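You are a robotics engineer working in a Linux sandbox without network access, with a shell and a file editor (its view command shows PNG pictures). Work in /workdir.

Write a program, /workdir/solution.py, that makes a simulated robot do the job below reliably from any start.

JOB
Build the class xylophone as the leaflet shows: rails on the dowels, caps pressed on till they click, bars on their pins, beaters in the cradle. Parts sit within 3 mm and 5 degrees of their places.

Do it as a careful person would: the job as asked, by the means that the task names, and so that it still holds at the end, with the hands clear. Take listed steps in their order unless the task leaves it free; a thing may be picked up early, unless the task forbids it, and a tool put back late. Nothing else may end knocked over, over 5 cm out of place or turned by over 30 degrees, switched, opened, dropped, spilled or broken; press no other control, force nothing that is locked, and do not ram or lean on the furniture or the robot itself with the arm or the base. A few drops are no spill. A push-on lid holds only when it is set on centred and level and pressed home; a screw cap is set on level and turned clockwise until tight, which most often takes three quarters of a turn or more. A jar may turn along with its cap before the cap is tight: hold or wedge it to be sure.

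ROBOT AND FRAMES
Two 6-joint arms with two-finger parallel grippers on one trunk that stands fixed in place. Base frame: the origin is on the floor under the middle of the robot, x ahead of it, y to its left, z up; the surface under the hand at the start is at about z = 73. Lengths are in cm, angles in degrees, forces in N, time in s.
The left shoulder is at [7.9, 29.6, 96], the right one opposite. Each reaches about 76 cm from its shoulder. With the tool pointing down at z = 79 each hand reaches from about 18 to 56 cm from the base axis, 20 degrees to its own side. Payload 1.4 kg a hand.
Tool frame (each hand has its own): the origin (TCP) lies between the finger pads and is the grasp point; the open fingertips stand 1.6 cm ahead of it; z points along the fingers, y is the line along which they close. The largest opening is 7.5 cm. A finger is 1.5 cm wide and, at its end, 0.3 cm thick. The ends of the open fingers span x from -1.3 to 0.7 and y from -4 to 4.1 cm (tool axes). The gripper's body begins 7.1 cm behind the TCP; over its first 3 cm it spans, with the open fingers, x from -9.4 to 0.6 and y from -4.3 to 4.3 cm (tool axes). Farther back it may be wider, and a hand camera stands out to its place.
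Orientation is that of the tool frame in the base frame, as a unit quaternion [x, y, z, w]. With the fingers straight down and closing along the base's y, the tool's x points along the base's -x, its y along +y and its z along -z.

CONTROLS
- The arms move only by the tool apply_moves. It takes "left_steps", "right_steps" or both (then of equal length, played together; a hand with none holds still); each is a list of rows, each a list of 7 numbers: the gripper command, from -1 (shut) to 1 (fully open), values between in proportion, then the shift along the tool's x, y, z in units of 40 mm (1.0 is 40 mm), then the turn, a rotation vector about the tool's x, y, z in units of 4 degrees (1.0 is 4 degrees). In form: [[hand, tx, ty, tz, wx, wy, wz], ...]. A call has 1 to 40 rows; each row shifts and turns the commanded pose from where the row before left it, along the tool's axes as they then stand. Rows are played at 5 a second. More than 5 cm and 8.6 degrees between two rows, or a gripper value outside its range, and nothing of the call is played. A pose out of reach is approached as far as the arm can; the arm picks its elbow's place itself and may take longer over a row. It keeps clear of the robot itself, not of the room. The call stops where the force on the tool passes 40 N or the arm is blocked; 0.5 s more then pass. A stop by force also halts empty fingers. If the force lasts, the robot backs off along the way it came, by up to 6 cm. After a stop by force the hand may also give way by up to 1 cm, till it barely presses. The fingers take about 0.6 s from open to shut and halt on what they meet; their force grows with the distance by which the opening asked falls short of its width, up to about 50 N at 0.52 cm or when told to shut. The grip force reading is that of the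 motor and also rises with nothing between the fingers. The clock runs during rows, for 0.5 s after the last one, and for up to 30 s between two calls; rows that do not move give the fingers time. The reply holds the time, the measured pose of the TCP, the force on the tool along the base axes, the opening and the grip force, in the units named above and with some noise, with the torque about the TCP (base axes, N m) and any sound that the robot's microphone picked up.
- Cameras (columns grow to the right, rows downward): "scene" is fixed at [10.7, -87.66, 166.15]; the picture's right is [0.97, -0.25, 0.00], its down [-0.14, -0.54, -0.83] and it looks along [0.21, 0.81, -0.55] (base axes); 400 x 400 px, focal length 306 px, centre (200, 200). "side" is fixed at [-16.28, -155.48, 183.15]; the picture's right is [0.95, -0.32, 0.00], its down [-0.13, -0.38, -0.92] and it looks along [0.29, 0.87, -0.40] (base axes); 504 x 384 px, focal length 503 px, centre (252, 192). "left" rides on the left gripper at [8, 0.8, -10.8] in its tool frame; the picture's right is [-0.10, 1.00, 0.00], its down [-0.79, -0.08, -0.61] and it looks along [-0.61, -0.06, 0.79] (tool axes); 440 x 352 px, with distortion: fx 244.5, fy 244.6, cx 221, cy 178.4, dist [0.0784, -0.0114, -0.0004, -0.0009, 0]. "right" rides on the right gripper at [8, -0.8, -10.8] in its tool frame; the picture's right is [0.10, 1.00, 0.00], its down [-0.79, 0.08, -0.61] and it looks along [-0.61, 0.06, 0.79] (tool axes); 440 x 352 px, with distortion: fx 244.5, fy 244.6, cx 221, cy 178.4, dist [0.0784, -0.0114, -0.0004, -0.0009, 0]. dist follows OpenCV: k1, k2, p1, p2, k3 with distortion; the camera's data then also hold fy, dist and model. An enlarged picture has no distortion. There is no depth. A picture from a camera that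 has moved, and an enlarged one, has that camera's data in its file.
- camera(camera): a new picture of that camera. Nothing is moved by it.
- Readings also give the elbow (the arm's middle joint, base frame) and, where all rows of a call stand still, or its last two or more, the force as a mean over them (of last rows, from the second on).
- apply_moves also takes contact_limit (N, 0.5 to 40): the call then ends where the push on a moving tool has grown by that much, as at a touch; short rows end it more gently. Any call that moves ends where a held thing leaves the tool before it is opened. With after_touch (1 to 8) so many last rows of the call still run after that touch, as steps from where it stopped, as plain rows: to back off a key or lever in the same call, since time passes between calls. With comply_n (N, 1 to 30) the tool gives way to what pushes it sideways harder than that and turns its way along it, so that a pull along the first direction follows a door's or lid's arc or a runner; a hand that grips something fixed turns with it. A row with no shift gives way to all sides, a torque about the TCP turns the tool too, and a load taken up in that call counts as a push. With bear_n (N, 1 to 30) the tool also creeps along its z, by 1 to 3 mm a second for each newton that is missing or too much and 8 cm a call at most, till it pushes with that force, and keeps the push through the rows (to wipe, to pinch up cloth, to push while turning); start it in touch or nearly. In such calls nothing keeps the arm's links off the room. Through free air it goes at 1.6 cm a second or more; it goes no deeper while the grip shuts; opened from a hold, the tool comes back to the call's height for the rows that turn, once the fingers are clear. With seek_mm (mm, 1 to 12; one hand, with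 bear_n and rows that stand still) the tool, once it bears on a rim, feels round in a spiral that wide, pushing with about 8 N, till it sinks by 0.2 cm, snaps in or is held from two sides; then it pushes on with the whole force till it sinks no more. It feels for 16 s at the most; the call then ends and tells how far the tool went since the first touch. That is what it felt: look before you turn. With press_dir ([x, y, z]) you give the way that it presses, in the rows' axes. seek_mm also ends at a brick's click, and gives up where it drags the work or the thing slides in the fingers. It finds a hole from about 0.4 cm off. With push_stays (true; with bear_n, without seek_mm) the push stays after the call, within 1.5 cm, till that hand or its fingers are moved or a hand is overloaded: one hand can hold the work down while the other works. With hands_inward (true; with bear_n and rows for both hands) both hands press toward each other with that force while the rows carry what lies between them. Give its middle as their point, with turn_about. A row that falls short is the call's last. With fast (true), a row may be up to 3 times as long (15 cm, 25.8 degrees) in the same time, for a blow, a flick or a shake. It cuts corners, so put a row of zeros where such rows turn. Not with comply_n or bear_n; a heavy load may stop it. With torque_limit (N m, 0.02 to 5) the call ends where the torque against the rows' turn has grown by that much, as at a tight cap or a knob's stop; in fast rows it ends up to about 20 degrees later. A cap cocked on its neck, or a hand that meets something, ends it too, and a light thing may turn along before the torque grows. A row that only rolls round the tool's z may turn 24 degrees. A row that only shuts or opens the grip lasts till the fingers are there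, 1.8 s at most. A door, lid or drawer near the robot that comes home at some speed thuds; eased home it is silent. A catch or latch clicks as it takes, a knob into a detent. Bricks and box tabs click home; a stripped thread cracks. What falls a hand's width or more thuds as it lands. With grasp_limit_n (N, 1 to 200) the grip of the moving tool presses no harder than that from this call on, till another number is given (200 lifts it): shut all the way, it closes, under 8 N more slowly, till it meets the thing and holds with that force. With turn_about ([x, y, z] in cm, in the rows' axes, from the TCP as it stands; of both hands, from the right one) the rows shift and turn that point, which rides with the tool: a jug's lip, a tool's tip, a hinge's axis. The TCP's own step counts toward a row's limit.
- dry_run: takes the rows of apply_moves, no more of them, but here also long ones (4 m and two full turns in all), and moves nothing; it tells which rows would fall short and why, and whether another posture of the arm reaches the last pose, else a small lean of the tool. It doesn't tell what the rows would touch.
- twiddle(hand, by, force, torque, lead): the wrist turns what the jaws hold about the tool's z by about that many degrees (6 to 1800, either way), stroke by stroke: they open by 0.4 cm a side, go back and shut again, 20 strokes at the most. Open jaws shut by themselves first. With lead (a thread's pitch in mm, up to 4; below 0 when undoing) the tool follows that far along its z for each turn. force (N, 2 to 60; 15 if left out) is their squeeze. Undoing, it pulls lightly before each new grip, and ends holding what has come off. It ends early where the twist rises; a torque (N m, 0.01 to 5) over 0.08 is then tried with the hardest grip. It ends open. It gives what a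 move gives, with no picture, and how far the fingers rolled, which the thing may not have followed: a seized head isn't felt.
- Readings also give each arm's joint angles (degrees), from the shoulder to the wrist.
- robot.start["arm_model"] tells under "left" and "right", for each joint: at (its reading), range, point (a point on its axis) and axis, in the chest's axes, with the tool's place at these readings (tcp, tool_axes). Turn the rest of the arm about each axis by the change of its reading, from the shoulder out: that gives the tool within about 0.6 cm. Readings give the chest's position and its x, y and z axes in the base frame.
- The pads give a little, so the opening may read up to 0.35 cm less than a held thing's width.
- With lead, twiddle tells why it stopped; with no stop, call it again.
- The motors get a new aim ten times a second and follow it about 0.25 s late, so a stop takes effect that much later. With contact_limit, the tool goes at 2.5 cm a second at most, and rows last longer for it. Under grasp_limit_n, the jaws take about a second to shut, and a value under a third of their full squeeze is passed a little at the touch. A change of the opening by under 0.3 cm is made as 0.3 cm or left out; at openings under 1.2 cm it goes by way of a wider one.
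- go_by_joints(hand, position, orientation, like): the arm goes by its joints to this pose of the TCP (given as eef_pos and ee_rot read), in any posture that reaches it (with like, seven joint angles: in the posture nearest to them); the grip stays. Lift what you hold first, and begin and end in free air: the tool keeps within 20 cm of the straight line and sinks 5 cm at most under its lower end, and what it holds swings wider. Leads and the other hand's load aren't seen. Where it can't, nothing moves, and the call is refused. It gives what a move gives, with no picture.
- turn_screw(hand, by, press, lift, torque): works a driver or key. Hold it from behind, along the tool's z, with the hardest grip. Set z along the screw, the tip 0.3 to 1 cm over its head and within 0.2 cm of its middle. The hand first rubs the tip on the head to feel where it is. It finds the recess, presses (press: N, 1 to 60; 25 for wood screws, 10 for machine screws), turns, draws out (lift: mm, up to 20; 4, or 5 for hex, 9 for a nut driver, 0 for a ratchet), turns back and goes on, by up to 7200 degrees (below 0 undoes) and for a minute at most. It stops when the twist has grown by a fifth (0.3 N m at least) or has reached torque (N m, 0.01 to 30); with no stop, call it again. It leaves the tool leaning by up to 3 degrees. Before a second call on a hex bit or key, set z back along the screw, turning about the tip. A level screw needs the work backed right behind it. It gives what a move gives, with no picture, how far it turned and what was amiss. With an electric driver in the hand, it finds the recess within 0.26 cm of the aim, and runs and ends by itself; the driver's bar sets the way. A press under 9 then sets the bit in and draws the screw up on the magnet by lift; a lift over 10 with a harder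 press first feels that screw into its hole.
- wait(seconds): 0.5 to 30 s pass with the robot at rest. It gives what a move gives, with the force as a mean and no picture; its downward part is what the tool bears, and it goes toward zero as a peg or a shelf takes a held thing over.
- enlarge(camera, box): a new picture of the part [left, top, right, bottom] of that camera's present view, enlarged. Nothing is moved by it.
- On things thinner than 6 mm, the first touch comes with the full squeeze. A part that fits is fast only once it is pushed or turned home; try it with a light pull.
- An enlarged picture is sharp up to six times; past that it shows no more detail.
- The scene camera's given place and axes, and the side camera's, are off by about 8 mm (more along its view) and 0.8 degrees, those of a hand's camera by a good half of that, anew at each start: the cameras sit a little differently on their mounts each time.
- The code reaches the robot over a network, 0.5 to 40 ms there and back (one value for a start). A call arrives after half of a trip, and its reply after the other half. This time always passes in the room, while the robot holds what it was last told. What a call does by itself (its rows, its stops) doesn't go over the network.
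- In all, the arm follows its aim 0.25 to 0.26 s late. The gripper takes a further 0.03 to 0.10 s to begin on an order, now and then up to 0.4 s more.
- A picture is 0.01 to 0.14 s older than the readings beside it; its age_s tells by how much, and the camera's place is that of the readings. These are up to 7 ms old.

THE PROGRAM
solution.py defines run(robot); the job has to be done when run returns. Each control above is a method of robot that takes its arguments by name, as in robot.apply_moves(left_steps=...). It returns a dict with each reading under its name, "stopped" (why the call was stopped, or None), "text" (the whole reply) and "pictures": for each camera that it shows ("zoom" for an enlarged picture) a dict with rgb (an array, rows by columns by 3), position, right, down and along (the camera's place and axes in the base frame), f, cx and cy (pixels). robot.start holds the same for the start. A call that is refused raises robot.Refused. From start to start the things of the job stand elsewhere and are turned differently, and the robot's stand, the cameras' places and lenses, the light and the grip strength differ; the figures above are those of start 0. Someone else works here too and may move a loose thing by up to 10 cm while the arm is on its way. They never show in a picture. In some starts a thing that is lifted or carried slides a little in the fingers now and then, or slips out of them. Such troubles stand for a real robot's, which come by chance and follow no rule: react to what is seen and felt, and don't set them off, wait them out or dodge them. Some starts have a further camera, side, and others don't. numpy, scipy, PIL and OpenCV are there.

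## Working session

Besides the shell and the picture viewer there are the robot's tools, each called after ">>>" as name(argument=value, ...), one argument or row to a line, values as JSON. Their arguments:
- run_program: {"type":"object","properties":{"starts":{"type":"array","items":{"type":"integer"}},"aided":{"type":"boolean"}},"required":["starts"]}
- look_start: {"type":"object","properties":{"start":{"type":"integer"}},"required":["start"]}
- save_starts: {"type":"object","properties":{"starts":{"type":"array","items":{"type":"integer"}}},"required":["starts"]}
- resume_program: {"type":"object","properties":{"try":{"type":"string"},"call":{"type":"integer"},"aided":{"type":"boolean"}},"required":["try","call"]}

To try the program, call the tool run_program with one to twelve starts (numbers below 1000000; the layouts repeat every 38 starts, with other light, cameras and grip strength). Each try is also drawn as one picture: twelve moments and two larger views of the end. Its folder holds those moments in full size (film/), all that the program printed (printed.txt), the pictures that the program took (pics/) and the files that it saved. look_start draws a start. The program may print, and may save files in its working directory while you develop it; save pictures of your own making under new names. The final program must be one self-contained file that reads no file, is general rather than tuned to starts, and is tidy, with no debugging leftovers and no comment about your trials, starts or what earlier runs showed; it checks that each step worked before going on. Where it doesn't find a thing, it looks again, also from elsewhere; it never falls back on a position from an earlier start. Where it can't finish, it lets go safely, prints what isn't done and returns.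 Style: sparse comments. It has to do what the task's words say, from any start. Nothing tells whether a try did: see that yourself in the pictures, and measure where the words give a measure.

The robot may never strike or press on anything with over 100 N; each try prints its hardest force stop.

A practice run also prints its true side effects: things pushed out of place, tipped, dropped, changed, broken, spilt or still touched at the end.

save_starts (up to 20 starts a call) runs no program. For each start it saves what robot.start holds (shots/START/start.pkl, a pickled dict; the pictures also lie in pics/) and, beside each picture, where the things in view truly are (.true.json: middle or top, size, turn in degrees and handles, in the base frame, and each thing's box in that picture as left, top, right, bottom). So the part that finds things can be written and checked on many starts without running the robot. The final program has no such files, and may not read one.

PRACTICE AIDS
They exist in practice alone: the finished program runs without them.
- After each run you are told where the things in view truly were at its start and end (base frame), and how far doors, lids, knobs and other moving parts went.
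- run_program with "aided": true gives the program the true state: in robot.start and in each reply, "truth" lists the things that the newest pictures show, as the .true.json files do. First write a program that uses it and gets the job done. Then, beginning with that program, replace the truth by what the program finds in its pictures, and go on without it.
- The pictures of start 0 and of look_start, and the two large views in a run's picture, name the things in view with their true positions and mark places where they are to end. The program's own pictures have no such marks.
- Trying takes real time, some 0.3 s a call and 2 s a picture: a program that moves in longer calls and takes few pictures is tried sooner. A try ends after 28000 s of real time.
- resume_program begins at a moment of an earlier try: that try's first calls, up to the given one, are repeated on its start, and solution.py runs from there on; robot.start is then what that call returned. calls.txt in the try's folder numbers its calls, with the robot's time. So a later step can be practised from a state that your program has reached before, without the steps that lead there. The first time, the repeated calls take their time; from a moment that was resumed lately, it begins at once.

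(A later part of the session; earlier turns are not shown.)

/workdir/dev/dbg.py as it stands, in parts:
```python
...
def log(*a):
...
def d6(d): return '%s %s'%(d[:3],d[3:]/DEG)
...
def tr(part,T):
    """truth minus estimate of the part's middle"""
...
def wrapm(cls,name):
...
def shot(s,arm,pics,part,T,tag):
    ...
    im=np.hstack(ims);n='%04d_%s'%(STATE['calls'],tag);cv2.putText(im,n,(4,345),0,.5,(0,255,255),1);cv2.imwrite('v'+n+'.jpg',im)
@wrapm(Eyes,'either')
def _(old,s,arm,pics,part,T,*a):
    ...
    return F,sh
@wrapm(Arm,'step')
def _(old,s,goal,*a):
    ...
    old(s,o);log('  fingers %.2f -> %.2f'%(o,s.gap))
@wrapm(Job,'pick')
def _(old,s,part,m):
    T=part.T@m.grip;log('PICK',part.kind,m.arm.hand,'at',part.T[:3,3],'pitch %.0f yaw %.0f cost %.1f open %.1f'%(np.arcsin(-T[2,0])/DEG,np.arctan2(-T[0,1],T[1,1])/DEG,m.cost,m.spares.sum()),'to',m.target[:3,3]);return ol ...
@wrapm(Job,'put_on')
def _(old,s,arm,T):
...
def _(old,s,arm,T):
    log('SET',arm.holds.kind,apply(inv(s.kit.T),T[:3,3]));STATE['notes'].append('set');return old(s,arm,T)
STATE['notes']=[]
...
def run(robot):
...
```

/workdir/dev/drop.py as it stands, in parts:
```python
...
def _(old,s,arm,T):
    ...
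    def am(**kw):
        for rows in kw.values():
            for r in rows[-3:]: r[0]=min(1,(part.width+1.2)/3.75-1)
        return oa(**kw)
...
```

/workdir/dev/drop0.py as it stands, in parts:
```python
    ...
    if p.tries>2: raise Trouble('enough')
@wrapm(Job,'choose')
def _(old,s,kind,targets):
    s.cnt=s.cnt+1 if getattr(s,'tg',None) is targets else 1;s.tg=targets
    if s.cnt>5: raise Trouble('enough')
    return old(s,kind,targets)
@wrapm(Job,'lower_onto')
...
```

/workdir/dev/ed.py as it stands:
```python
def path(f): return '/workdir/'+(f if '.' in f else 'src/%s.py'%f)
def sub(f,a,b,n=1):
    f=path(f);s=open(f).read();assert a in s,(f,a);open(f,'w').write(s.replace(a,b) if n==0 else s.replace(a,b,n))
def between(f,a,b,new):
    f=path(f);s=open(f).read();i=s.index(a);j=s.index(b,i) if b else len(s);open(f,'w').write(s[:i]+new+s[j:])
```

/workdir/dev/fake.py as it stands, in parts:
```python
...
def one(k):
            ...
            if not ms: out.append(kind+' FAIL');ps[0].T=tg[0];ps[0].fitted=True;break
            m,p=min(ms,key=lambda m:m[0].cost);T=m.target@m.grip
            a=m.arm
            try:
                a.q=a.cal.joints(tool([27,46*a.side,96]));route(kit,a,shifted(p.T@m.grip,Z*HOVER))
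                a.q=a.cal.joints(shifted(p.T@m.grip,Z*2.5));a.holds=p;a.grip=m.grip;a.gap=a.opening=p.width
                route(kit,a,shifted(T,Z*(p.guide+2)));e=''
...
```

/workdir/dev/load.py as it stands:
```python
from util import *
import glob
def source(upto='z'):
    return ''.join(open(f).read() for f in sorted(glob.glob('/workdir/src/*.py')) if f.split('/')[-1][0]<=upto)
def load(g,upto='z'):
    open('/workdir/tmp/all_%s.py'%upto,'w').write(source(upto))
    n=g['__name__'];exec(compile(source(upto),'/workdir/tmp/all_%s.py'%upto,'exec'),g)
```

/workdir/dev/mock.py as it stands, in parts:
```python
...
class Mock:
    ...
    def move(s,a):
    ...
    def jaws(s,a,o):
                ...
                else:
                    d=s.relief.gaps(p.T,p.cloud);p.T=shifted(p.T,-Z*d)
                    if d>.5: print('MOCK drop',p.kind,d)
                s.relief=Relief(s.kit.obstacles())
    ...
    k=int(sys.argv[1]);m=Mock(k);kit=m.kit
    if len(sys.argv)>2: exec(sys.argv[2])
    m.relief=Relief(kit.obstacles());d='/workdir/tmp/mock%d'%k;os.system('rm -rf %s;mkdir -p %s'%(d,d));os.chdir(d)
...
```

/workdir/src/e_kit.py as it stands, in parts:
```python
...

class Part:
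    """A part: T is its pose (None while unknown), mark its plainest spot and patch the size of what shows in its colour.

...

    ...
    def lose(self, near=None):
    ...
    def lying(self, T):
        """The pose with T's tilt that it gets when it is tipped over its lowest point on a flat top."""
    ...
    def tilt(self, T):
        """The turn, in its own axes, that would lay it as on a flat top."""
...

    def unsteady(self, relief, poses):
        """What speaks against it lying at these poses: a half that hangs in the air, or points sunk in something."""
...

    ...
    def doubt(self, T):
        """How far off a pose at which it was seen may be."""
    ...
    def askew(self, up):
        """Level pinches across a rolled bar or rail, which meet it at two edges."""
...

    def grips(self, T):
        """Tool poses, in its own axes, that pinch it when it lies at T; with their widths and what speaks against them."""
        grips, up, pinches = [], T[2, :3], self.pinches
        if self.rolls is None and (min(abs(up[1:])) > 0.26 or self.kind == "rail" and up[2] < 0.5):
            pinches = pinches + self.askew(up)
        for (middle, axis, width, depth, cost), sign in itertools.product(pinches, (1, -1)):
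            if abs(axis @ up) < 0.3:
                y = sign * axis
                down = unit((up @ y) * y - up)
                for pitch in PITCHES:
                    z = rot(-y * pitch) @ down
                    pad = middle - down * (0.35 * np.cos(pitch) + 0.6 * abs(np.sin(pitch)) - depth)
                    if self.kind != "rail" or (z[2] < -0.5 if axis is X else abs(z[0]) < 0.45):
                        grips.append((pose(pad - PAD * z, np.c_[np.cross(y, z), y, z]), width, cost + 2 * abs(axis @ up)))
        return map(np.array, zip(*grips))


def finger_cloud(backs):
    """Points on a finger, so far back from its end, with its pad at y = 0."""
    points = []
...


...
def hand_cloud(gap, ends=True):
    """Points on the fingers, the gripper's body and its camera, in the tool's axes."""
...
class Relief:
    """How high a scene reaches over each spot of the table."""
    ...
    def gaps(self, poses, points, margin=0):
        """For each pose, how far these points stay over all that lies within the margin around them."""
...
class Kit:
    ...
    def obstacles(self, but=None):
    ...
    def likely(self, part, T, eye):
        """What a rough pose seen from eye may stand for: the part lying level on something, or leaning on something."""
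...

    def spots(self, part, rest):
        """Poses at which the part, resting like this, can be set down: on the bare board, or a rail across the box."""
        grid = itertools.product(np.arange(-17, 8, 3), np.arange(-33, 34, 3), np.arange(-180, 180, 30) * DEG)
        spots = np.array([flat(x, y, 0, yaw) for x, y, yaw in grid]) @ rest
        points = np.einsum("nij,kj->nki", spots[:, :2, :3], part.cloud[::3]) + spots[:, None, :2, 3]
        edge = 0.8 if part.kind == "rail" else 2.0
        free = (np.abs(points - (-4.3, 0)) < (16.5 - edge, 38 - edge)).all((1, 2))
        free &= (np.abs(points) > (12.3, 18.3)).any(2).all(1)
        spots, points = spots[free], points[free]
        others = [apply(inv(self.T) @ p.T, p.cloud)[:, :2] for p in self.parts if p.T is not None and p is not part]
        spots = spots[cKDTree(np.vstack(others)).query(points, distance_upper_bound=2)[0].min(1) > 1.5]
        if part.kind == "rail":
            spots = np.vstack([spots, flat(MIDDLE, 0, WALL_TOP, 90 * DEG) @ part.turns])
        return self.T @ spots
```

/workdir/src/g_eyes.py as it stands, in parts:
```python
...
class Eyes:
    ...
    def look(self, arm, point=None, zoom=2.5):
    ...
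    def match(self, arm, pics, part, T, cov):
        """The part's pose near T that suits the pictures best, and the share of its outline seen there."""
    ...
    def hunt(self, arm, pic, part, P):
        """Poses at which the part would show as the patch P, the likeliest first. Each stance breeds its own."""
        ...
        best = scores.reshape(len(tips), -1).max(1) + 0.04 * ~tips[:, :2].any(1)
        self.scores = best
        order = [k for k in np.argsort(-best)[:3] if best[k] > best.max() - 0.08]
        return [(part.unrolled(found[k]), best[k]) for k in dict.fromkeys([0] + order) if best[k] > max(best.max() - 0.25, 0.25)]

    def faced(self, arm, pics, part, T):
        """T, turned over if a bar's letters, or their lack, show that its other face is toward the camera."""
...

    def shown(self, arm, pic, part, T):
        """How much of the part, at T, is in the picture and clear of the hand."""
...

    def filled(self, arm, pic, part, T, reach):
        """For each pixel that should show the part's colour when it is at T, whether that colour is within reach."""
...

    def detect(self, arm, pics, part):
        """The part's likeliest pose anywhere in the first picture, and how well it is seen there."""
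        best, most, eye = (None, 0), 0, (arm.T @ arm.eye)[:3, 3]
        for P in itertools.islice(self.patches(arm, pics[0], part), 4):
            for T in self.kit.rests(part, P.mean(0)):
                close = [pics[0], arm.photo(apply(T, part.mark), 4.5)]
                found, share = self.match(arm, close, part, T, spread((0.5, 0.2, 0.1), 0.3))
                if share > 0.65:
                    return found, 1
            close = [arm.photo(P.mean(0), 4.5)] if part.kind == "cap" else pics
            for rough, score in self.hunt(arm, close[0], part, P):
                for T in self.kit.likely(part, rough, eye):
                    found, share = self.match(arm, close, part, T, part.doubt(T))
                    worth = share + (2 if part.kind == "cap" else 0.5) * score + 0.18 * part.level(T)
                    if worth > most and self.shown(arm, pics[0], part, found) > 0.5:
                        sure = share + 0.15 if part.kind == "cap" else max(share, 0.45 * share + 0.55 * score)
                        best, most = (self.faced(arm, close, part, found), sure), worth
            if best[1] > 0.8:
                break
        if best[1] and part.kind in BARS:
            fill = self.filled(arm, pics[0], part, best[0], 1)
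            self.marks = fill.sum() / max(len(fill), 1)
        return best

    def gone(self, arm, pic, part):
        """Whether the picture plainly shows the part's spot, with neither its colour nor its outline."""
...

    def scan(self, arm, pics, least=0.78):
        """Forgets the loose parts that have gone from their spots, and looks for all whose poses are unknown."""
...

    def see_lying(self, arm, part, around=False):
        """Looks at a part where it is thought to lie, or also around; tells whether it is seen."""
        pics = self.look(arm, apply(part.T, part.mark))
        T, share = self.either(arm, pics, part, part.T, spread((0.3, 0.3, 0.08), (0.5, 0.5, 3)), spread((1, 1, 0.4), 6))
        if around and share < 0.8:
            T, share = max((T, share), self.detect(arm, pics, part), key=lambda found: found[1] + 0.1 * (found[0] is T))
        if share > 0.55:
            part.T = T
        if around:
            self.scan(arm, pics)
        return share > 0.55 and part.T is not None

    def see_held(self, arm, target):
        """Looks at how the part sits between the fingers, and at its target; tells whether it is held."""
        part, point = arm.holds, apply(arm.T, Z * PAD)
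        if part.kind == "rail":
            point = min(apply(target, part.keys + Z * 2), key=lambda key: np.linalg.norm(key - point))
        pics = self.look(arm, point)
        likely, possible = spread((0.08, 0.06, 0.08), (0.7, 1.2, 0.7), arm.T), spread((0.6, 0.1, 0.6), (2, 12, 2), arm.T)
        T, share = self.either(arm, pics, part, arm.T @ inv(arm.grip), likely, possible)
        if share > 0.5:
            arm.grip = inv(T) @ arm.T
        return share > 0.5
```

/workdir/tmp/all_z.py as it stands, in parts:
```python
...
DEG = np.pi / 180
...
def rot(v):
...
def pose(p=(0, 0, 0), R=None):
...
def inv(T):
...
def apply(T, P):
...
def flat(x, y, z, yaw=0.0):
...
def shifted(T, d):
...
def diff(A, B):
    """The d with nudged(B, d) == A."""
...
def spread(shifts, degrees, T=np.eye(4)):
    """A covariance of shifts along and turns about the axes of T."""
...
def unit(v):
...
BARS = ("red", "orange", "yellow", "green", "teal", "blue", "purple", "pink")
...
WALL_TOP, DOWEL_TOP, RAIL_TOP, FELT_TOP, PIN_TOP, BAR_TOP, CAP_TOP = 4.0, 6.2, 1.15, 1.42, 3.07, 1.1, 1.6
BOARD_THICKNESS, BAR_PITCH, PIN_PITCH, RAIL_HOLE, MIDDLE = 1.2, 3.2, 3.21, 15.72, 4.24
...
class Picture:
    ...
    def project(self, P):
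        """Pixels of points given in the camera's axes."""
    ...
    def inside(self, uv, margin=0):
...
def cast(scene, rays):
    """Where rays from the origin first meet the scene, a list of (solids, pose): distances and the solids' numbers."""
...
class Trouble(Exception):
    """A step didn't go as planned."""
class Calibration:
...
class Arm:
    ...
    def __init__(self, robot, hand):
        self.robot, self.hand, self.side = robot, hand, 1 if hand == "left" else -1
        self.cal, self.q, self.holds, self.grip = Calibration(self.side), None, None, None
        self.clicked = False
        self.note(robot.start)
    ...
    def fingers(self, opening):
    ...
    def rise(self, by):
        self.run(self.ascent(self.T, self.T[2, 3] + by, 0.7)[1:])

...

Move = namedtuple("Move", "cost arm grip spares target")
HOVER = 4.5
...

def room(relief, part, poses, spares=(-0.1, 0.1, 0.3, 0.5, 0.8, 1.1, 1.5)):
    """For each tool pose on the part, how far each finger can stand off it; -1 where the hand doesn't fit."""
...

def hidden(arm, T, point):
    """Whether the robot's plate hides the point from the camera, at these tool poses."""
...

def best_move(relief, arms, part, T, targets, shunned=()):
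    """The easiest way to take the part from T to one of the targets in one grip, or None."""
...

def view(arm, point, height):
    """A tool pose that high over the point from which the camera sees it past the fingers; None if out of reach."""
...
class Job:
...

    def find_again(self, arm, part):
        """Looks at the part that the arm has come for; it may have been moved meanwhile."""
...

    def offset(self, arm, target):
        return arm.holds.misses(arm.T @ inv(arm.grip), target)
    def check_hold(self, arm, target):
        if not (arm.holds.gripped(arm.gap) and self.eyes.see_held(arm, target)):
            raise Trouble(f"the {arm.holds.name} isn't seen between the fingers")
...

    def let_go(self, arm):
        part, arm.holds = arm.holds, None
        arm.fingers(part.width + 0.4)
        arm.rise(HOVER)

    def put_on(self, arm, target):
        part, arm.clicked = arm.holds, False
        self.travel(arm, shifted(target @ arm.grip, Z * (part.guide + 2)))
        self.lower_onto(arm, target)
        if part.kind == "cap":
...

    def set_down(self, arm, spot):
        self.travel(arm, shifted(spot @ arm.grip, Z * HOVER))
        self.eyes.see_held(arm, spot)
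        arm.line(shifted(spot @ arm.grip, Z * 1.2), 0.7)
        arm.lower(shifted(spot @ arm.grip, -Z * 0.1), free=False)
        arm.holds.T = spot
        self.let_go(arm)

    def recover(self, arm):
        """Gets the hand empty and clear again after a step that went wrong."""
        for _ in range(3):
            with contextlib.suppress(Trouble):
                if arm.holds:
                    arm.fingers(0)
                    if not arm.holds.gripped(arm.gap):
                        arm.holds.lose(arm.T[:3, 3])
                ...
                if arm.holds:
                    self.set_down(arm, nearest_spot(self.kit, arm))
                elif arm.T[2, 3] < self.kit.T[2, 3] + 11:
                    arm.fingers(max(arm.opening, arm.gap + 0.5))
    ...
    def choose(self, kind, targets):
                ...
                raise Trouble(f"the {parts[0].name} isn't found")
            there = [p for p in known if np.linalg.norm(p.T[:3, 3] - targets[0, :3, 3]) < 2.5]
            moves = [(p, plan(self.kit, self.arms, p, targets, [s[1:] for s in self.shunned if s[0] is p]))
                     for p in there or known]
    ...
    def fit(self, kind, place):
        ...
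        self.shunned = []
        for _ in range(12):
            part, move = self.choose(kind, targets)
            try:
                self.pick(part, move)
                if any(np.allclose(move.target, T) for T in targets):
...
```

```bash
cd /workdir/dev; cat > e.py <<'E'
from ed import *
# ---- eyes
between('g_eyes','    def detect(self','    def gone(self','''    def detect(self, arm, pics, part):
        """The part's likeliest pose anywhere in the first picture, and how well it is seen there."""
        best, most, eye = (None, 0), 0, (arm.T @ arm.eye)[:3, 3]
        patches = list(itertools.islice(self.patches(arm, pics[0], part), 4))
        if part.T is not None:
            patches.sort(key=lambda P: np.linalg.norm(P.mean(0) - apply(part.T, part.mark)))
        for P in patches:
            for T in self.kit.rests(part, P.mean(0)):
                close = [pics[0], arm.photo(apply(T, part.mark), 4.5)]
                found, share = self.match(arm, close, part, T, spread((0.5, 0.2, 0.1), 0.3))
                if share > 0.65:
                    return found, 1
            close = [arm.photo(P.mean(0), 4.5)] if part.kind == "cap" else pics
            for rough, score in self.hunt(arm, close[0], part, P):
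                for T in self.kit.likely(part, rough, eye):
                    found, share = self.match(arm, close, part, T, part.doubt(T))
                    worth = share + (2 if part.kind == "cap" else 0.5) * score + 0.18 * part.level(T)
                    if worth > most and self.plausible(arm, pics[0], part, found):
                        sure = share + 0.15 if part.kind == "cap" else max(share, 0.45 * share + 0.55 * score)
                        best, most = (self.faced(arm, close, part, found), sure), worth
            if best[1] > 0.8:
                break
        return best

''')
between('g_eyes','    def shown(self','    def filled(self','')
sub('g_eyes','    def detect(self','''    def plausible(self, arm, pic, part, T):
        """Whether most of the part, at T, is in the picture and clear of the hand, and a bar's colour fills it."""
        back = inv(arm.T @ arm.eye)
        P, hand = apply(back @ T, part.cloud), [(solids, back @ H) for solids, H in self.hand(arm, arm.T)]
        if np.mean(pic.inside(pic.project(P)) & (cast(hand, unit(P))[0] > np.linalg.norm(P, axis=1))) < 0.5:
            return False
        fill = self.filled(arm, pic, part, T, 1) if part.kind in BARS else [1]
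        return sum(fill) > 0.75 * len(fill)

    def detect(self''')
sub('g_eyes','        self.scores = best\n','')
between('g_eyes','    def see_lying(self',None,'''    def see_lying(self, arm, part, around=False):
        """Looks at a part where it is thought to lie, and with around at the others too; tells whether it is seen."""
        pics = self.look(arm, apply(part.T, part.mark))
        T, share = self.match(arm, pics, part, part.T, part.doubt(part.T))
        if share < 0.75 or around and not part.upright(T):
            other, sure = self.detect(arm, pics, part)
            near = sure and np.linalg.norm(apply(other, part.mark) - apply(T, part.mark)) < 2
            if sure > min(max(share + 0.1, 0.65), 0.8) and (near or share < 0.55):
                T, share = other, sure
        elif around:
            T = self.faced(arm, pics, part, T)
        if share > 0.5:
            part.T = T
        if around:
            self.scan(arm, pics)
        return share > 0.5 and part.T is not None

    def see_held(self, arm, target):
        """Looks at how the part sits between the fingers, and at its target; tells whether it is held."""
        part, point = arm.holds, apply(arm.T, Z * PAD)
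        if part.kind == "rail":
            point = min(apply(target, part.keys + Z * 2), key=lambda key: np.linalg.norm(key - point))
        pics, held = self.look(arm, point), arm.T @ inv(arm.grip)
        T, share = self.match(arm, pics, part, held, spread((0.08, 0.06, 0.08), (0.7, 1.2, 0.7), arm.T))
        if share < 0.8:
            slide = spread((0.6, 0.1, 0.6), (2, 12, 2), arm.T)
            other, better = self.match(arm, pics, part, self.match(arm, pics, part, held, slide)[0], 0.2 * slide)
            if better > share + 0.1:
                T, share = other, better
        if share > 0.5:
            arm.grip = inv(T) @ arm.T
        return share > 0.5
''')
# ---- kit
sub('e_kit','''    def unsteady(self''','''    def upright(self, T):
        return self.level(T) and T[2, 2] > 0.9

    def unsteady(self''')
between('e_kit','    def grips(self','def finger_cloud','''    def grips(self, T):
        """The grips that pinch it when it lies at T."""
        grips, up, pinches = [], T[2, :3], self.pinches
        if self.rolls is None and (min(abs(up[1:])) > 0.26 or self.kind == "rail" and up[2] < 0.5):
            pinches = pinches + self.askew(up)
        for (k, (middle, axis, width, depth, cost)), sign in itertools.product(enumerate(pinches), (1, -1)):
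            if abs(axis @ up) < 0.3:
                y = sign * axis
                down = unit((up @ y) * y - up)
                for pitch in PITCHES:
                    z = rot(-y * pitch) @ down
                    pad = middle - down * (0.35 * np.cos(pitch) + 0.6 * abs(np.sin(pitch)) - depth)
                    if self.kind != "rail" or (z[2] < -0.5 if axis is X else abs(z[0]) < 0.45):
                        grip = pose(pad - PAD * z, np.c_[np.cross(y, z), y, z])
                        grips.append((grip, width, k < len(self.pinches), cost + 2 * abs(axis @ up), (0.1, 0.1)))
        return Grips(*map(np.array, zip(*grips or [(T, 1, False, np.inf, (0, 0))])))


''')
sub('e_kit','''class Part:
''','''class Grips(namedtuple("Grips", "pose width square cost spares")):
    """One grip or many: the tool's pose in the part's axes, the width pinched, whether the pads lie flat on the part,
    what speaks against it, and how far each finger stands off before it shuts."""

    def only(self, which):
        return Grips(*(column[which] for column in self))


class Part:
''')
between('e_kit','    def spots(self',None,'''    def spots(self, part, rest):
        """Poses at which the part can be let go at this tilt: on the bare board, or a rail across the box."""
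        grid = itertools.product(np.arange(-17, 8, 3), np.arange(-33, 34, 3), np.arange(-180, 180, 30) * DEG)
        spots, cloud = np.array([flat(x, y, 0, yaw) for x, y, yaw in grid]), part.cloud[::5]
        points = np.einsum("nij,kj->nki", spots[:, :2, :3], np.r_[cloud, apply(rest, cloud)]) + spots[:, None, :2, 3]
        edge = 0.8 if part.kind == "rail" else 2.0
        free = (np.abs(points - (-4.3, 0)) < (16.5 - edge, 38 - edge)).all((1, 2))
        free &= (np.abs(points) > (12.3, 18.3)).any(2).all(1)
        spots, points = spots[free], points[free]
        others = [apply(inv(self.T) @ p.T, p.cloud)[:, :2] for p in self.parts if p.T is not None and p is not part]
        spots = spots[cKDTree(np.vstack(others + [(0, 0)])).query(points, distance_upper_bound=2)[0].min(1) > 1.5]
        if part.kind == "rail":
            spots = np.vstack([spots, flat(MIDDLE, 0, WALL_TOP, 90 * DEG) @ part.turns])
        return self.T @ spots @ rest
''')
# ---- plan
sub('f_plan','"cost arm grip spares target"','"cost arm grip target"')
between('f_plan','def room(','def hidden(','''def room(relief, poses, widths, spares=(-0.1, 0.1, 0.3, 0.5, 0.8, 1.1, 1.5)):
    """For each tool pose on a part of that width, how far each finger can stand off it; -1 where the hand doesn't fit."""
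    free, widths = np.zeros((len(poses), 2, len(spares)), bool), np.broadcast_to(np.round(widths, 2), len(poses))
    for width in set(widths):
        same, ends = widths == width, (FINGER_END + np.outer(np.add(spares, width / 2), Y)[:, None]) * MIRROR[:, None]
        free[same] = relief.gaps(poses[same], ends) > -0.1
        free[same] &= relief.gaps(poses[same], hand_cloud(width + 1, False), 0.5)[:, None, None] > 0.6
    return np.r_[-1, spares][np.cumprod(free, -1).sum(-1)]


''')
between('f_plan','def best_move(','def view(','''def takes(relief, arm, part, T, shunned=()):
    """The grips with which the arm can take the part at T; those that were tried before count for less."""
    grips = part.grips(T)
    grips.cost[:] += effort(arm, T @ grips.pose) + 1.5 * hidden(arm, T @ grips.pose, apply(T, part.mark))
    grips.cost[:] += sum(0.5 * np.exp(-((grips.pose - G) ** 2).sum((1, 2)) / 0.1) for other, G in shunned if other is arm)
    grips = grips.only(np.isfinite(grips.cost))
    free = room(relief, T @ grips.pose, grips.width)
    grips.cost[:] += 2 * np.clip(1 - free.min(1) / 1.1, 0, None) ** 2
    return grips._replace(spares=np.clip(free / 2, 0.1, part.spare)).only(free.min(1) > -1)


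def best_move(relief, options, targets):
    """The easiest way to one of the targets with one of the arms' grips, or None."""
    moves = []
    for arm, grips in options:
        table = grips.cost + effort(arm, targets[:, None] @ grips.pose)
        t, g = np.unravel_index(np.argsort(table, None)[:min(np.isfinite(table).sum(), 600)], table.shape)
        fitting = room(relief, targets[t] @ grips.pose[g], grips.width[g], [0.1]).min(1) > 0
        for t, g in zip(t[fitting][:1], g[fitting]):
            moves.append(Move(table[t, g], arm, grips.only(g), targets[t]))
    return min(moves, key=lambda move: move.cost, default=None)


def reach_costs(options, spots):
    """For each spot, the least effort of one of the arms' grips there, with that grip's own cost."""
    best = np.full(len(spots), np.inf)
    for arm, grips in options:
        grips = grips.only(np.argsort(grips.cost)[:min(np.isfinite(grips.cost).sum(), 160)])
        best = np.minimum(best, (grips.cost + effort(arm, spots[:, None] @ grips.pose)).min(1, initial=np.inf))
    return best


def plan(kit, arms, part, targets, shunned=()):
    """The next move toward one of the targets: there at once, or to a spot on the board where the part lies better."""
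    relief, best = Relief(kit.obstacles(part)), None
    options = [(arm, takes(relief, arm, part, part.T, shunned)) for arm in arms]
    if part.T[2, 2] > 0.5:
        best = best_move(relief, [(arm, grips.only(grips.square)) for arm, grips in options], targets)
    for level, rests in enumerate(part.rests):
        if best and best.cost < (12 if level else 3.5):
            break
        spots = np.vstack([kit.spots(part, rest) for rest in rests])
        ranks = reach_costs(options, spots) + 0.01 * np.linalg.norm(spots[:, :3, 3] - part.T[:3, 3], axis=1)
        if level == 0:
            grips = part.grips(rests[0])
            ends = [grips.cost + effort(arm, targets[:, None] @ grips.pose).min(0) for arm in arms]
            ranks += reach_costs([(arm, grips._replace(cost=cost)) for arm, cost in zip(arms, ends)], spots)
        for k in np.argsort(ranks)[:min(np.isfinite(ranks).sum(), 12)]:
            cost = 2 + level
            if best and ranks[k] + cost >= best.cost:
                break
            first = best_move(relief, options, spots[k][None])
            if first and level == 0:
                second = best_move(relief, [(arm, takes(relief, arm, part, spots[k])) for arm in arms], targets)
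                cost += second.cost if second else np.inf
            if first and first.cost + cost < (best.cost if best else np.inf):
                best = first._replace(cost=first.cost + cost)
    return best


def nearest_spot(kit, arm):
    """Where the arm can most easily set down what it holds: level if it can, else at its present tilt."""
    part, relief = arm.holds, Relief(kit.obstacles(arm.holds))
    for lift, rest in itertools.product((0, 0.5, 1.2), (part.rests[0][0], part.lying(arm.T @ inv(arm.grip)))):
        spots = pose(Z * lift) @ kit.spots(part, rest)
        costs = effort(arm, spots @ arm.grip) + 0.03 * np.linalg.norm(spots[:, :3, 3] - arm.T[:3, 3], axis=1)
        spots = spots[np.argsort(costs)[:np.isfinite(costs).sum()]]
        for spot in spots[room(relief, spots @ arm.grip, arm.gap, [0.5]).min(1) > 0]:
            return spot
    raise Trouble(f"there is no room to set the {part.name} down")


''')
sub('d_arm','''        self.run(self.ascent(self.T, self.T[2, 3] + by, 0.7)[1:])''','''        self.run(self.ascent(self.T, self.T[2, 3] + max(by, 0.1), 0.7)[1:])''')
sub('d_arm','self.cal, self.q, self.holds, self.grip = Calibration(self.side), None, None, None\n        self.clicked = False','self.cal, self.q, self.clicked = Calibration(self.side), None, False\n        self.holds, self.grip, self.width = None, None, 0')
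# ---- job
between('h_job','    def find_again(','    def offset(','''    def find_again(self, arm, part, around=True):
        """Looks at the part that the arm has come for; it may have been moved meanwhile."""
        before = part.T
        if not self.eyes.see_lying(arm, part, around) and around:
            part.lose(before[:3, 3])
            raise Trouble(f"the {part.name} isn't where it was")
        part.T = min(part.T @ part.turns, key=lambda T: np.linalg.norm(diff(T, before)[3:]))
        if np.linalg.norm(diff(part.T, before) * (1, 1, 1, 10, 10, 10)) > 1.2:
            raise Trouble(f"the {part.name} has moved")

    def pick(self, part, arm, grip):
        mark, approach = apply(part.T, part.mark), grip.pose @ pose(Y * (grip.spares[0] - grip.spares[1]) / 2)
        hover = shifted(part.T @ approach, Z * HOVER)
        outlook = view(arm, mark, 15) if hidden(arm, hover, mark) else None
        self.travel(arm, hover if outlook is None else outlook, grip.width + grip.spares.sum())
        self.find_again(arm, part)
        if outlook is not None:
            self.travel(arm, shifted(part.T @ approach, Z * HOVER))
            self.eyes.look(arm)
        self.shunned.append((part, arm, grip.pose))
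        arm.line(shifted(part.T @ approach, Z * 1.8), 0.7)
        if not arm.lower(part.T @ approach):
            raise Trouble(f"the fingers don't get down around the {part.name}")
        self.find_again(arm, part, around=False)
        held = inv(part.T) @ arm.T
        held = held @ pose(Y * apply(inv(held) @ grip.pose, Z * PAD)[1])
        arm.fingers(0)
        if not (grip.width - 0.45 if grip.square else 0.6) < arm.gap < grip.width + 0.2:
            part.lose()
            raise Trouble(f"the fingers didn't close on the {part.name}")
        arm.holds, arm.grip, arm.width = part, held, arm.gap
        arm.rise(2.5)

''')
sub('h_job','if not (arm.holds.gripped(arm.gap) and','if not (abs(arm.gap - arm.width) < 0.3 and')
between('h_job','    def let_go(','    def put_on(','''    def let_go(self, arm):
        """Opens and rises; a hand that leans sideways first draws its lower finger out from under the part."""
        arm.holds = None
        arm.fingers(arm.gap + 0.5)
        if abs(arm.T[2, 1]) > 0.3:
            arm.line(arm.T @ pose(-Z * 2.5), 0.7)
        arm.rise(HOVER)

''')
between('h_job','    def set_down(','    def recover(','''    def set_down(self, arm, spot):
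        part = arm.holds
        self.travel(arm, shifted(spot @ arm.grip, Z * HOVER))
        seen = self.eyes.see_held(arm, spot)
        arm.line(shifted(spot @ arm.grip, Z * 1.2), 0.7)
        arm.lower(shifted(spot @ arm.grip, -Z * 0.1), free=False)
        part.T = spot
        if not (seen and part.upright(spot)):
            part.lose()
        self.let_go(arm)

''')
sub('h_job','''                    if not arm.holds.gripped(arm.gap):''','''                    if arm.gap < 0.5:''')
sub('h_job','''                    self.set_down(arm, nearest_spot(self.kit, arm))
''','''                    self.set_down(arm, nearest_spot(self.kit, arm))
''')
sub('h_job','''            there = [p for p in known if np.linalg.norm(p.T[:3, 3] - targets[0, :3, 3]) < 2.5]
''','''            there = [p for p in known if (np.abs(apply(inv(self.kit.T), p.T[:3, 3])[:2]) < (11, 17)).all()]
''')
sub('h_job','for _ in range(12):','for _ in range(16):')
sub('h_job','self.pick(part, move)','self.pick(part, move.arm, move.grip)')
# ---- dev
between('dev/dbg.py',"@wrapm(Eyes,'either')","@wrapm(Arm,'step')",'''@wrapm(Eyes,'see_lying')
def _(old,s,arm,part,*a,**k):
    T=part.T;STATE['shares']=[];ok=old(s,arm,part,*a,**k);F=T if part.T is None else part.T
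    log('  see lying',part.kind,'%d'%ok,STATE['shares'][:1],STATE.pop('det',''),d6(diff(F,T)),'box',apply(inv(s.kit.T),F[:3,3]),'tilt %.1f'%(np.arccos(min(1,F[2,2]))/DEG),tr(part,F));shot(s,arm,STATE['pics'],part,F,'lying_'+part.kind)
    return ok
@wrapm(Eyes,'see_held')
def _(old,s,arm,tg):
    G=arm.grip;part=arm.holds;STATE['shares']=[];ok=old(s,arm,tg);F=arm.T@inv(arm.grip)
    log('  see held',part.kind,'%d'%ok,STATE['shares'],d6(diff(F,arm.T@inv(G))),'box',apply(inv(s.kit.T),F[:3,3]),'tilt %.1f'%(np.arccos(min(1,F[2,2]))/DEG));shot(s,arm,STATE['pics'],part,F,'held_'+part.kind)
    return ok
STATE['shares']=[]
@wrapm(Eyes,'match')
def _(old,s,*a):
    r=old(s,*a);STATE['shares'].append(round(float(r[1]),2));return r
@wrapm(Eyes,'detect')
def _(old,s,arm,pics,part):
    T,sure=old(s,arm,pics,part)
    if sure>.55:
        log('  detect',part.kind,'%.2f'%sure,'box',apply(inv(s.kit.T),T[:3,3]),'up',T[2,:3],tr(part,T))
        if STATE.get('looks',0)>=6: shot(s,arm,pics[:1],part,T,'det_'+part.kind)
    return T,sure
''')
between('dev/dbg.py',"@wrapm(Job,'pick')","@wrapm(Job,'put_on')",'''@wrapm(Job,'choose')
def _(old,s,*a):
    t0=time.process_time();part,m=old(s,*a)
    T=part.T@m.grip.pose;log('PICK',part.kind,m.arm.hand,'at',part.T[:3,3],'up',part.T[2,:3],'pitch %.0f yaw %.0f cost %.1f open %.1f+%.1f'%(np.arcsin(-T[2,0])/DEG,np.arctan2(-T[0,1],T[1,1])/DEG,m.cost,m.grip.width,m.grip.spares.sum()),'to',m.target[:3,3],'up',m.target[2,:3],'cpu %.0f'%(time.process_time()-t0));return part,m
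''')
sub('dev/dbg.py',"STATE['notes'].append('set')","STATE['notes'].append('set%d'%(np.arccos(min(1,T[2,2]))/DEG+.5))")
sub('dev/drop.py','part.width','arm.width',0);sub('dev/drop0.py','part.width','arm.width',0)
sub('dev/fake.py','m.target@m.grip','m.target@m.grip.pose');sub('dev/fake.py','p.T@m.grip','p.T@m.grip.pose',0);sub('dev/fake.py','a.grip=m.grip;a.gap=a.opening=p.width','a.grip=m.grip.pose;a.gap=a.opening=m.grip.width');sub('dev/fake.py','m.spares','m.grip.spares',0)
E
python3 e.py; cat build.py; time python3 fake.py 0 1 2 3 4 5 6 7 8 9
```

```text
import sys,glob
src=''.join(open(f).read() for f in sorted(glob.glob('/workdir/src/*.py')))
for t in sys.argv[1:]: src+='\n\n'+open('/workdir/dev/%s.py'%t).read()
compile(src,'solution.py','exec')
open('/workdir/solution.py','w').write(src);print(len(src.splitlines()),'lines')Traceback (most recent call last):
  File "/workdir/dev/e.py", line 306, in <module>
    sub('dev/drop.py','part.width','arm.width',0);sub('dev/drop0.py','part.width','arm.width',0)
                                                  ~~~^^^^^^^^^^^^^^^^^^^^^^^^^^^^^^^^^^^^^^^^^^^
  File "/workdir/dev/ed.py", line 3, in sub
    f=path(f);s=open(f).read();assert a in s,(f,a);open(f,'w').write(s.replace(a,b) if n==0 else s.replace(a,b,n))
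                                      ^^^^^^
AssertionError: ('/workdir/dev/drop0.py', 'part.width')
multiprocessing.pool.RemoteTraceback: 
"""
Traceback (most recent call last):
  File "/workdir/dev/fake.py", line 29, in one
    m,p=min(ms,key=lambda m:m[0].cost);T=m.target@m.grip
                                         ~~~~~~~~^~~~~~~
ValueError: setting an array element with a sequence. The requested array has an inhomogeneous shape after 1 dimensions. The detected shape was (5,) + inhomogeneous part.
"""

The above exception was the direct cause of the following exception:

Traceback (most recent call last):
  File "/workdir/dev/fake.py", line 49, in <module>
    for r in mp.Pool(2).imap(one,list(map(int,sys.argv[1:])) or range(38)): print(r,flush=True)
             ~~~~~~~~~~~~~~~^^^^^^^^^^^^^^^^^^^^^^^^^^^^^^^^^^^^^^^^^^^^^^
ValueError: setting an array element with a sequence. The requested array has an inhomogeneous shape after 1 dimensions. The detected shape was (5,) + inhomogeneous part.

real	0m1.680s
user	0m2.549s
sys	0m0.237s
```

```bash
cd /workdir/dev; cat drop0.py | head -30; cat > e.py <<'E'
from ed import *
sub('dev/fake.py','m.target@m.grip','m.target@m.grip.pose');sub('dev/fake.py','p.T@m.grip','p.T@m.grip.pose',0);sub('dev/fake.py','a.grip=m.grip;a.gap=a.opening=p.width','a.grip=m.grip.pose;a.gap=a.opening=m.grip.width');sub('dev/fake.py','m.spares','m.grip.spares',0)
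E
python3 e.py; time python3 fake.py 0 1 2 3 4 5 6 7 8 9
```

```text
DROP_RAILS,DROP_SHARE=.3,1
@wrapm(Job,'search')
def _(old,s,parts):
    last=[p for p in parts if p.T is None and p.last is not None]
    if not last:
        if s.kit.parts[0].fitted: return
        return old(s,parts)
    p=last[0];pt=np.r_[p.last[:2],s.kit.T[2,3]];name=p.name if p.kind in BARS else p.kind
    for k,(d,h) in enumerate((((0,0),19),((-5,7),17),((-5,-7),17))):
        if id(p) in DROPPED and not hasattr(p,'shown') or k==0: s.look_at(pt+(*d,0),h,.72)
    p.shown=1;p.last=None
    p.tries=getattr(p,'tries',0)+1
    if p.tries>2: raise Trouble('enough')
@wrapm(Job,'choose')
def _(old,s,kind,targets):
    s.cnt=s.cnt+1 if getattr(s,'tg',None) is targets else 1;s.tg=targets
    if s.cnt>5: raise Trouble('enough')
    return old(s,kind,targets)
@wrapm(Job,'lower_onto')
def _(old,s,arm,T):
    s.nsink=0;return old(s,arm,T)
@wrapm(Job,'sink')
def _(old,s,*a):
    s.nsink+=1
    if s.nsink>3: s.cnt+=2;raise Trouble('no go')
    return old(s,*a)
0 [43.9 -1. ] 14s rai:r15/3.6 > rai:r15/2.7 red:r29/3.2 > >
1 [ 53.9 -11. ] 15s cap:l39/4.3 cap:r29/2.8 cap? red:r29/3.2 ora:l35/4.1 gre:l10/3.8 > blu:l14/3.4 > pin:l19/3.3 >
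2 [53.9 -1. ] 19s rai:r35/3.7 cap:l29/2.6 red:r14/3.9 > yel:r35/4.3 gre:l29/3.1 tea:r25/2.5 blu:l14/4.4 > pin:l10/3.4 > >
3 [43.9 -6. ] 17s blu:l29/3.4 >
4 [ 43.9 -11. ] 7s cap? cap? > >
5 [43.9  4. ] 23s rai:l10/2.7e-47 > yel:r25/2.7 pin:l10/2.6 > >
6 [43.9  4. ] 11s rai:l10/2.7e-47 cap? > yel:r25/2.7 >
7 [53.9 -6. ] 17s rai:r29/2.8 cap:l35/3.1 red:r14/4.5 > ora:l25/2.7 yel:r25/2.9 gre:l35/4.5 blu:l14/3.7 > pin:l14/3.3 > >
8 [43.9 -1. ] 15s rai:r4/3.9 > cap:r14/2.7 red:r29/3.2 >
9 [48.9 -6. ] 20s red:r29/3.1 gre:l25/2.7 blu:l10/2.6 > >
real	1m29.183s
user	2m30.600s
sys	0m4.731s
```

```bash
cd /workdir/dev; cat > e.py <<'E'
from ed import *
sub('dev/mock.py',"""                else:
                    d=s.relief""","""                else:
                    tl=p.tilt(p.T)
                    if p.kind in BARS and abs(p.T[2,0])>.5: tl=unit(np.cross(Z*np.sign(p.T[2,2]),p.T[2,:3]))*np.arccos(abs(p.T[2,2]))
                    elif p.kind in BARS and abs(p.T[2,1])<.92: tl=unit(np.cross(Z*np.sign(p.T[2,2]),p.T[2,:3]))*np.arccos(abs(p.T[2,2]))
                    else: tl=unit(tl)*np.arcsin(np.linalg.norm(tl))
                    if np.linalg.norm(tl)>.1:
                        low=p.cloud[(p.cloud@p.T[2,:3]).argmin()];p.T=p.T@pose(low)@pose(R=rot(tl))@pose(-low);print('MOCK settles',p.kind,p.T[2,:3].round(2))
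                    d=s.relief""")
sub('dev/mock.py',"    if len(sys.argv)>2: exec","""    def put(i,x,y,yaw,axis=X,deg=0,z=0):
        p=kit.parts[i];p.T=kit.T@flat(x,y,z,yaw*DEG)@p.lying(pose(R=rot(axis*deg*DEG)))
    if len(sys.argv)>2: exec""")
E
python3 e.py; python3 build.py dbg; (time python3 mock.py 3 "put(6,-14,26,20,X,90);put(7,-15,-27,100,X,180)" > ../tmp/m1.txt 2>&1 & python3 mock.py 9 "put(2,-14,26,20,Y,90);put(3,-15,-27,100,Y,180);put(0,-17,0,90,X,90)" > ../tmp/m2.txt 2>&1; wait) 2>&1 | grep real; cat ../tmp/m1.txt ../tmp/m2.txt | cut -c1-900
```

```text
1879 lines
real	3m49.156s
MOCK settles red [-0. -0. -1.]
Not finished: the red bar doesn't get to its place. Still to be fitted: red bar, orange bar, yellow bar, green bar, teal bar, blue bar, purple bar, pink bar, beater, beater.
rai@53 rai@100 cap@145 cap@189 cap@231 cap@272 [280 cap has moved] red@324 set50 lose red set180 lose red set180 lose red set180 lose red set180 lose red set180 lose red set180 lose red set180 lose red set180 lose red set180 lose red set180 lose red set180 lose red set180 lose red set180 lose red set180 lose red set180 lose red [863 red bar doesn't get to its place] | looks 21 real 227
not in place: ['red', 'orange', 'yellow', 'green', 'teal', 'blue', 'purple', 'pink', 'beater', 'beater']
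MOCK bump rail [32.76 -9.17 77.27]
Not finished: the rail doesn't get to its place. Still to be fitted: rail, rail, cap, cap, cap, cap, red bar, orange bar, yellow bar, green bar, teal bar, blue bar, purple bar, pink bar, beater, beater.
rai@184 set90 lose rail lose rail [237 fingers didn't close on rail] set90 lose rail lose rail [295 fingers didn't close on rail] lose rail [317 fingers didn't close on rail] lose rail [340 fingers didn't close on rail] lose rail [363 fingers didn't close on rail] lose rail [386 fingers didn't close on rail] lose rail [408 fingers didn't close on rail] lose rail [431 fingers didn't close on rail] set90 lose rail lose rail [490 fingers didn't close on rail] lose rail [513 fingers didn't close on rail] lose rail [535 fingers didn't close on rail] lose rail [557 fingers didn't close on rail] lose rail [581 fingers didn't close on rail] [583 rail doesn't get to its place] | looks 48 real 226
not in place: ['rail', 'rail', 'cap', 'cap', 'cap', 'cap', 'red', 'orange', 'yellow', 'green', 'teal', 'blue', 'purple', 'pink', 'beater', 'beater']
```

```bash
cd /workdir/tmp; grep -E 'PICK|SET|detect|see lying|TROUBLE' mock3/log.txt | awk -F'[][ ]' '$2>270 && $2<430' | cut -c1-200; echo; grep -E 'PICK|SET|detect|see lying|TROUBLE|fingers' mock9/log.txt | awk -F'[][ ]' '$2<300' | grep -vE 'detect (red|ora|yel|gre|tea|blu|pur|pin|bea)' | cut -c1-200 | head -60
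```

```text
[272 222] PICK cap right at [ 31.12 -40.24  75.  ] up [ 1. -0.  0.] pitch 10 yaw 22 cost 4.6 open 1.6+0.9 to [ 31.88 -36.93  74.98] up [1. 0. 0.] cpu 2
[280 232]   detect cap 1.15 box [ -9.19 -32.59  -0.  ] up [ 0. -0.  1.] 
[280 232]   see lying cap 1 [0.55]  [-0.32  0.66 -0.8 ] [ 92.21 -24.67 -58.15] box [ -9.19 -32.59  -0.  ] tilt 0.1 
[280 232] TROUBLE the cap has moved
[282 235] PICK cap right at [ 30.81 -39.59  74.2 ] up [-0. -0.  1.] pitch 10 yaw 8 cost 0.1 open 1.6+1.5 to [ 41.2  -22.7   79.35] up [0. 0. 1.] cpu 0
[289 239]   see lying cap 1 [1.0]  [ 0.02  0.02 -0.01] [0. 0. 0.] box [ -9.17 -32.57  -0.01] tilt 0.1 
[298 244]   see lying cap 1 [1.0]  [-0.   -0.02 -0.01] [ 0.01  0.   -0.  ] box [ -9.18 -32.59  -0.02] tilt 0.1 
[324 264] PICK red left at [26.58 17.48 75.44] up [-0.  1.  0.] pitch 5 yaw 20 cost 5.0 open 1.1+1.5 to [32.   23.44 75.15] up [0.   0.77 0.64] cpu 1
[331 273]   detect red 0.95 box [-13.49  24.45   1.31] up [ 0.  1. -0.] 
[331 273]   see lying red 1 [0.95]  [-0.07 -0.03  0.07] [-0.17  0.06  0.3 ] box [-13.49  24.45   1.31] tilt 90.0 
[340 279]   see lying red 1 [0.95]  [-0.02  0.04  0.1 ] [-0.06 -0.   -0.07] box [-13.5   24.49   1.41] tilt 90.1 
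[342 281] SET red [-8.   30.44  0.95]
[361 299]   detect red 1.00 box [-7.85 30.08  1.11] up [-0.  0. -1.] 
[361 299] PICK red left at [32.15 23.08 75.31] up [-0.  0. -1.] pitch 10 yaw -0 cost 6.1 open 2.5+1.5 to [31.48 20.   75.3 ] up [ 0.  0. -1.] cpu 4
[367 303]   detect red 1.01 box [-7.83 30.11  1.1 ] up [ 0. -0. -1.] 
[367 303]   see lying red 1 [1.0]  [ 0.01  0.03 -0.01] [-0.02  0.17 -0.02] box [-7.83 30.11  1.1 ] tilt 179.9 
[376 308]   see lying red 1 [1.0]  [-0.05 -0.04 -0.  ] [ 0.03  0.04 -0.15] box [-7.88 30.07  1.1 ] tilt 179.8 
[378 311] SET red [-8.52 27.    1.1 ]
[394 330]   detect red 0.97 box [-8.41 27.12  1.1 ] up [-0. -0. -1.] 
[394 330] PICK red left at [31.59 20.12 75.3 ] up [-0. -0. -1.] pitch 10 yaw 90 cost 6.1 open 2.5+1.5 to [31.48 20.   75.3 ] up [ 0.  0. -1.] cpu 4
[400 337]   detect red 1.00 box [-8.57 27.02  1.14] up [ 0.  0. -1.] 
[400 337]   see lying red 1 [1.0]  [-0.16 -0.1   0.04] [ 0.18 -0.01 -0.01] box [-8.57 27.02  1.14] tilt 179.8 
[408 342]   see lying red 1 [1.0]  [ 0.03  0.18 -0.01] [-0.   -0.01  0.36] box [-8.54 27.21  1.13] tilt 179.8 
[410 344] SET red [-8.52 27.    1.1 ]
[426 359]   detect red 0.97 box [-8.35 27.09  1.12] up [ 0. -0. -1.] 
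[426 359] PICK red left at [31.65 20.09 75.32] up [ 0. -0. -1.] pitch -5 yaw 90 cost 6.4 open 2.5+1.5 to [31.48 20.   75.3 ] up [ 0.  0. -1.] cpu 4

[14 4]   fingers 7.50 -> 7.50
[17 5]   detect rail 0.67 box [-14.67  -0.04  -0.02] up [ 0. -0.  1.] 
[18 5]   detect cap 1.01 box [-13.1   26.31   0.79] up [ 1. -0. -0.] 
[19 5]   detect cap 1.12 box [-14.63 -28.21   0.79] up [ 1.  0. -0.] 
[20 5]   detect cap 1.11 box [ -8.13 -29.23   0.78] up [ 1.  0. -0.] 
[38 21]   fingers 7.50 -> 7.50
[41 21]   detect rail 0.70 box [-14.66   0.03   0.  ] up [0. 0. 1.] 
[46 25]   detect cap 1.15 box [-13.85 -35.82  -0.01] up [-0. -0.  1.] 
[84 69]   detect rail 0.55 box [-14.62  -1.42  -0.01] up [0. 0. 1.] 
[89 75]   detect rail 0.65 box [-14.63  -2.45  -0.01] up [ 0. -0.  1.] 
[94 84]   detect rail 0.80 box [-14.63   0.     0.01] up [-0. -0.  1.] 
[184 228]   detect rail 0.76 box [-16.86  -3.13   2.34] up [ 0.  1. -0.] 
[184 228] PICK rail right at [30.64 -7.13 76.54] up [ 0.  1. -0.] pitch -5 yaw 90 cost 5.9 open 1.2+1.0 to [51.59 -4.   79.1 ] up [0. 1. 0.] cpu 2
[185 229]   fingers 2.15 -> 2.15
[190 233]   detect rail 0.77 box [-16.85  -6.5    1.74] up [-0.  1. -0.] 
[190 233]   see lying rail 1 [0.77]  [ 0.01  0.   -0.01] [ 0.01  0.24 -0.01] box [-16.85  -3.12   2.33] tilt 90.3 
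[199 239]   see lying rail 1 [0.77]  [ 0.02 -0.15 -0.04] [0.01 0.45 0.07] box [-16.83  -3.27   2.28] tilt 90.7 
[200 240]   fingers 0.00 -> 1.33
[201 241] SET rail [4.09 0.   4.9 ]
[214 259]   fingers 1.83 -> 1.83
[220 273]   detect rail 0.84 box [ 4.01 -3.12  4.94] up [ 0. -1.  0.] 
[220 273] PICK rail right at [51.51 -7.12 79.14] up [ 0. -1.  0.] pitch -5 yaw -90 cost 5.7 open 1.2+1.0 to [51.59 -4.   79.1 ] up [ 0. -1.  0.] cpu 4
[223 284]   fingers 2.85 -> 2.85
[224 285]   fingers 2.15 -> 2.15
[228 286]   detect rail 0.82 box [  4.04 -16.12   3.7 ] up [ 0.07 -1.   -0.02] 
[228 286]   see lying rail 1 [0.99]  [-0.04 -0.01  0.04] [ 0.02  0.11 -0.03] box [ 3.97 -3.12  4.98] tilt 89.8 
[236 290]   see lying rail 1 [1.0]  [-0.02  0.04 -0.01] [-0.04 -0.01  0.11] box [ 3.95 -3.09  4.97] tilt 89.8 
[237 291]   fingers 0.00 -> 1.48
[237 291] TROUBLE the fingers didn't close on the rail
[238 292]   fingers 1.98 -> 1.98
[241 301]   fingers 7.50 -> 7.50
[244 301]   detect rail 0.87 box [ 4.31 -3.1   4.92] up [-0. -1.  0.] 
[244 301] PICK rail right at [51.81 -7.1  79.12] up [-0. -1.  0.] pitch -10 yaw -90 cost 5.7 open 1.2+1.0 to [51.59 -4.   79.1 ] up [ 0. -1.  0.] cpu 4
[245 302]   fingers 2.15 -> 2.15
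[250 308]   detect rail 0.77 box [ 4.26 -1.22  4.94] up [-0. -1.  0.] 
[250 308]   see lying rail 1 [0.97]  [-0.04  0.02  0.04] [0.09 0.12 0.06] box [ 4.27 -3.08  4.96] tilt 89.8 
[258 313]   see lying rail 1 [1.0]  [-0.   -0.06  0.03] [-0.02  0.02 -0.09] box [ 4.26 -3.14  4.99] tilt 89.7 
[259 313]   fingers 0.00 -> 1.35
[260 315] SET rail [4.09 0.   4.9 ]
[272 323]   fingers 1.85 -> 1.85
[278 337]   detect rail 0.86 box [ 4.29 -0.22  4.96] up [-0. -1.  0.] 
[278 337] PICK rail right at [51.79 -4.22 79.16] up [-0. -1.  0.] pitch 30 yaw -0 cost 6.0 open 3.6+1.0 to [51.59 -4.   79.1 ] up [ 0. -1.  0.] cpu 3
[281 348]   fingers 4.59 -> 4.59
[285 348]   detect rail 0.91 box [ 4.26 -0.21  4.97] up [-0.   -1.    0.02] 
[285 348]   see lying rail 1 [0.91]  [-0.03  0.02  0.01] [-0.15  1.2  -0.06] box [ 4.26 -0.21  4.97] tilt 88.7 
[294 354]   see lying rail 1 [0.95]  [-0.07  0.03 -0.  ] [-0.01 -0.   -0.  ] box [ 4.19 -0.18  4.97] tilt 88.7 
[295 355]   fingers 0.00 -> 4.69
[295 355] TROUBLE the fingers didn't close on the rail
[296 356]   fingers 5.19 -> 5.19
[299 361]   fingers 7.50 -> 7.50
```

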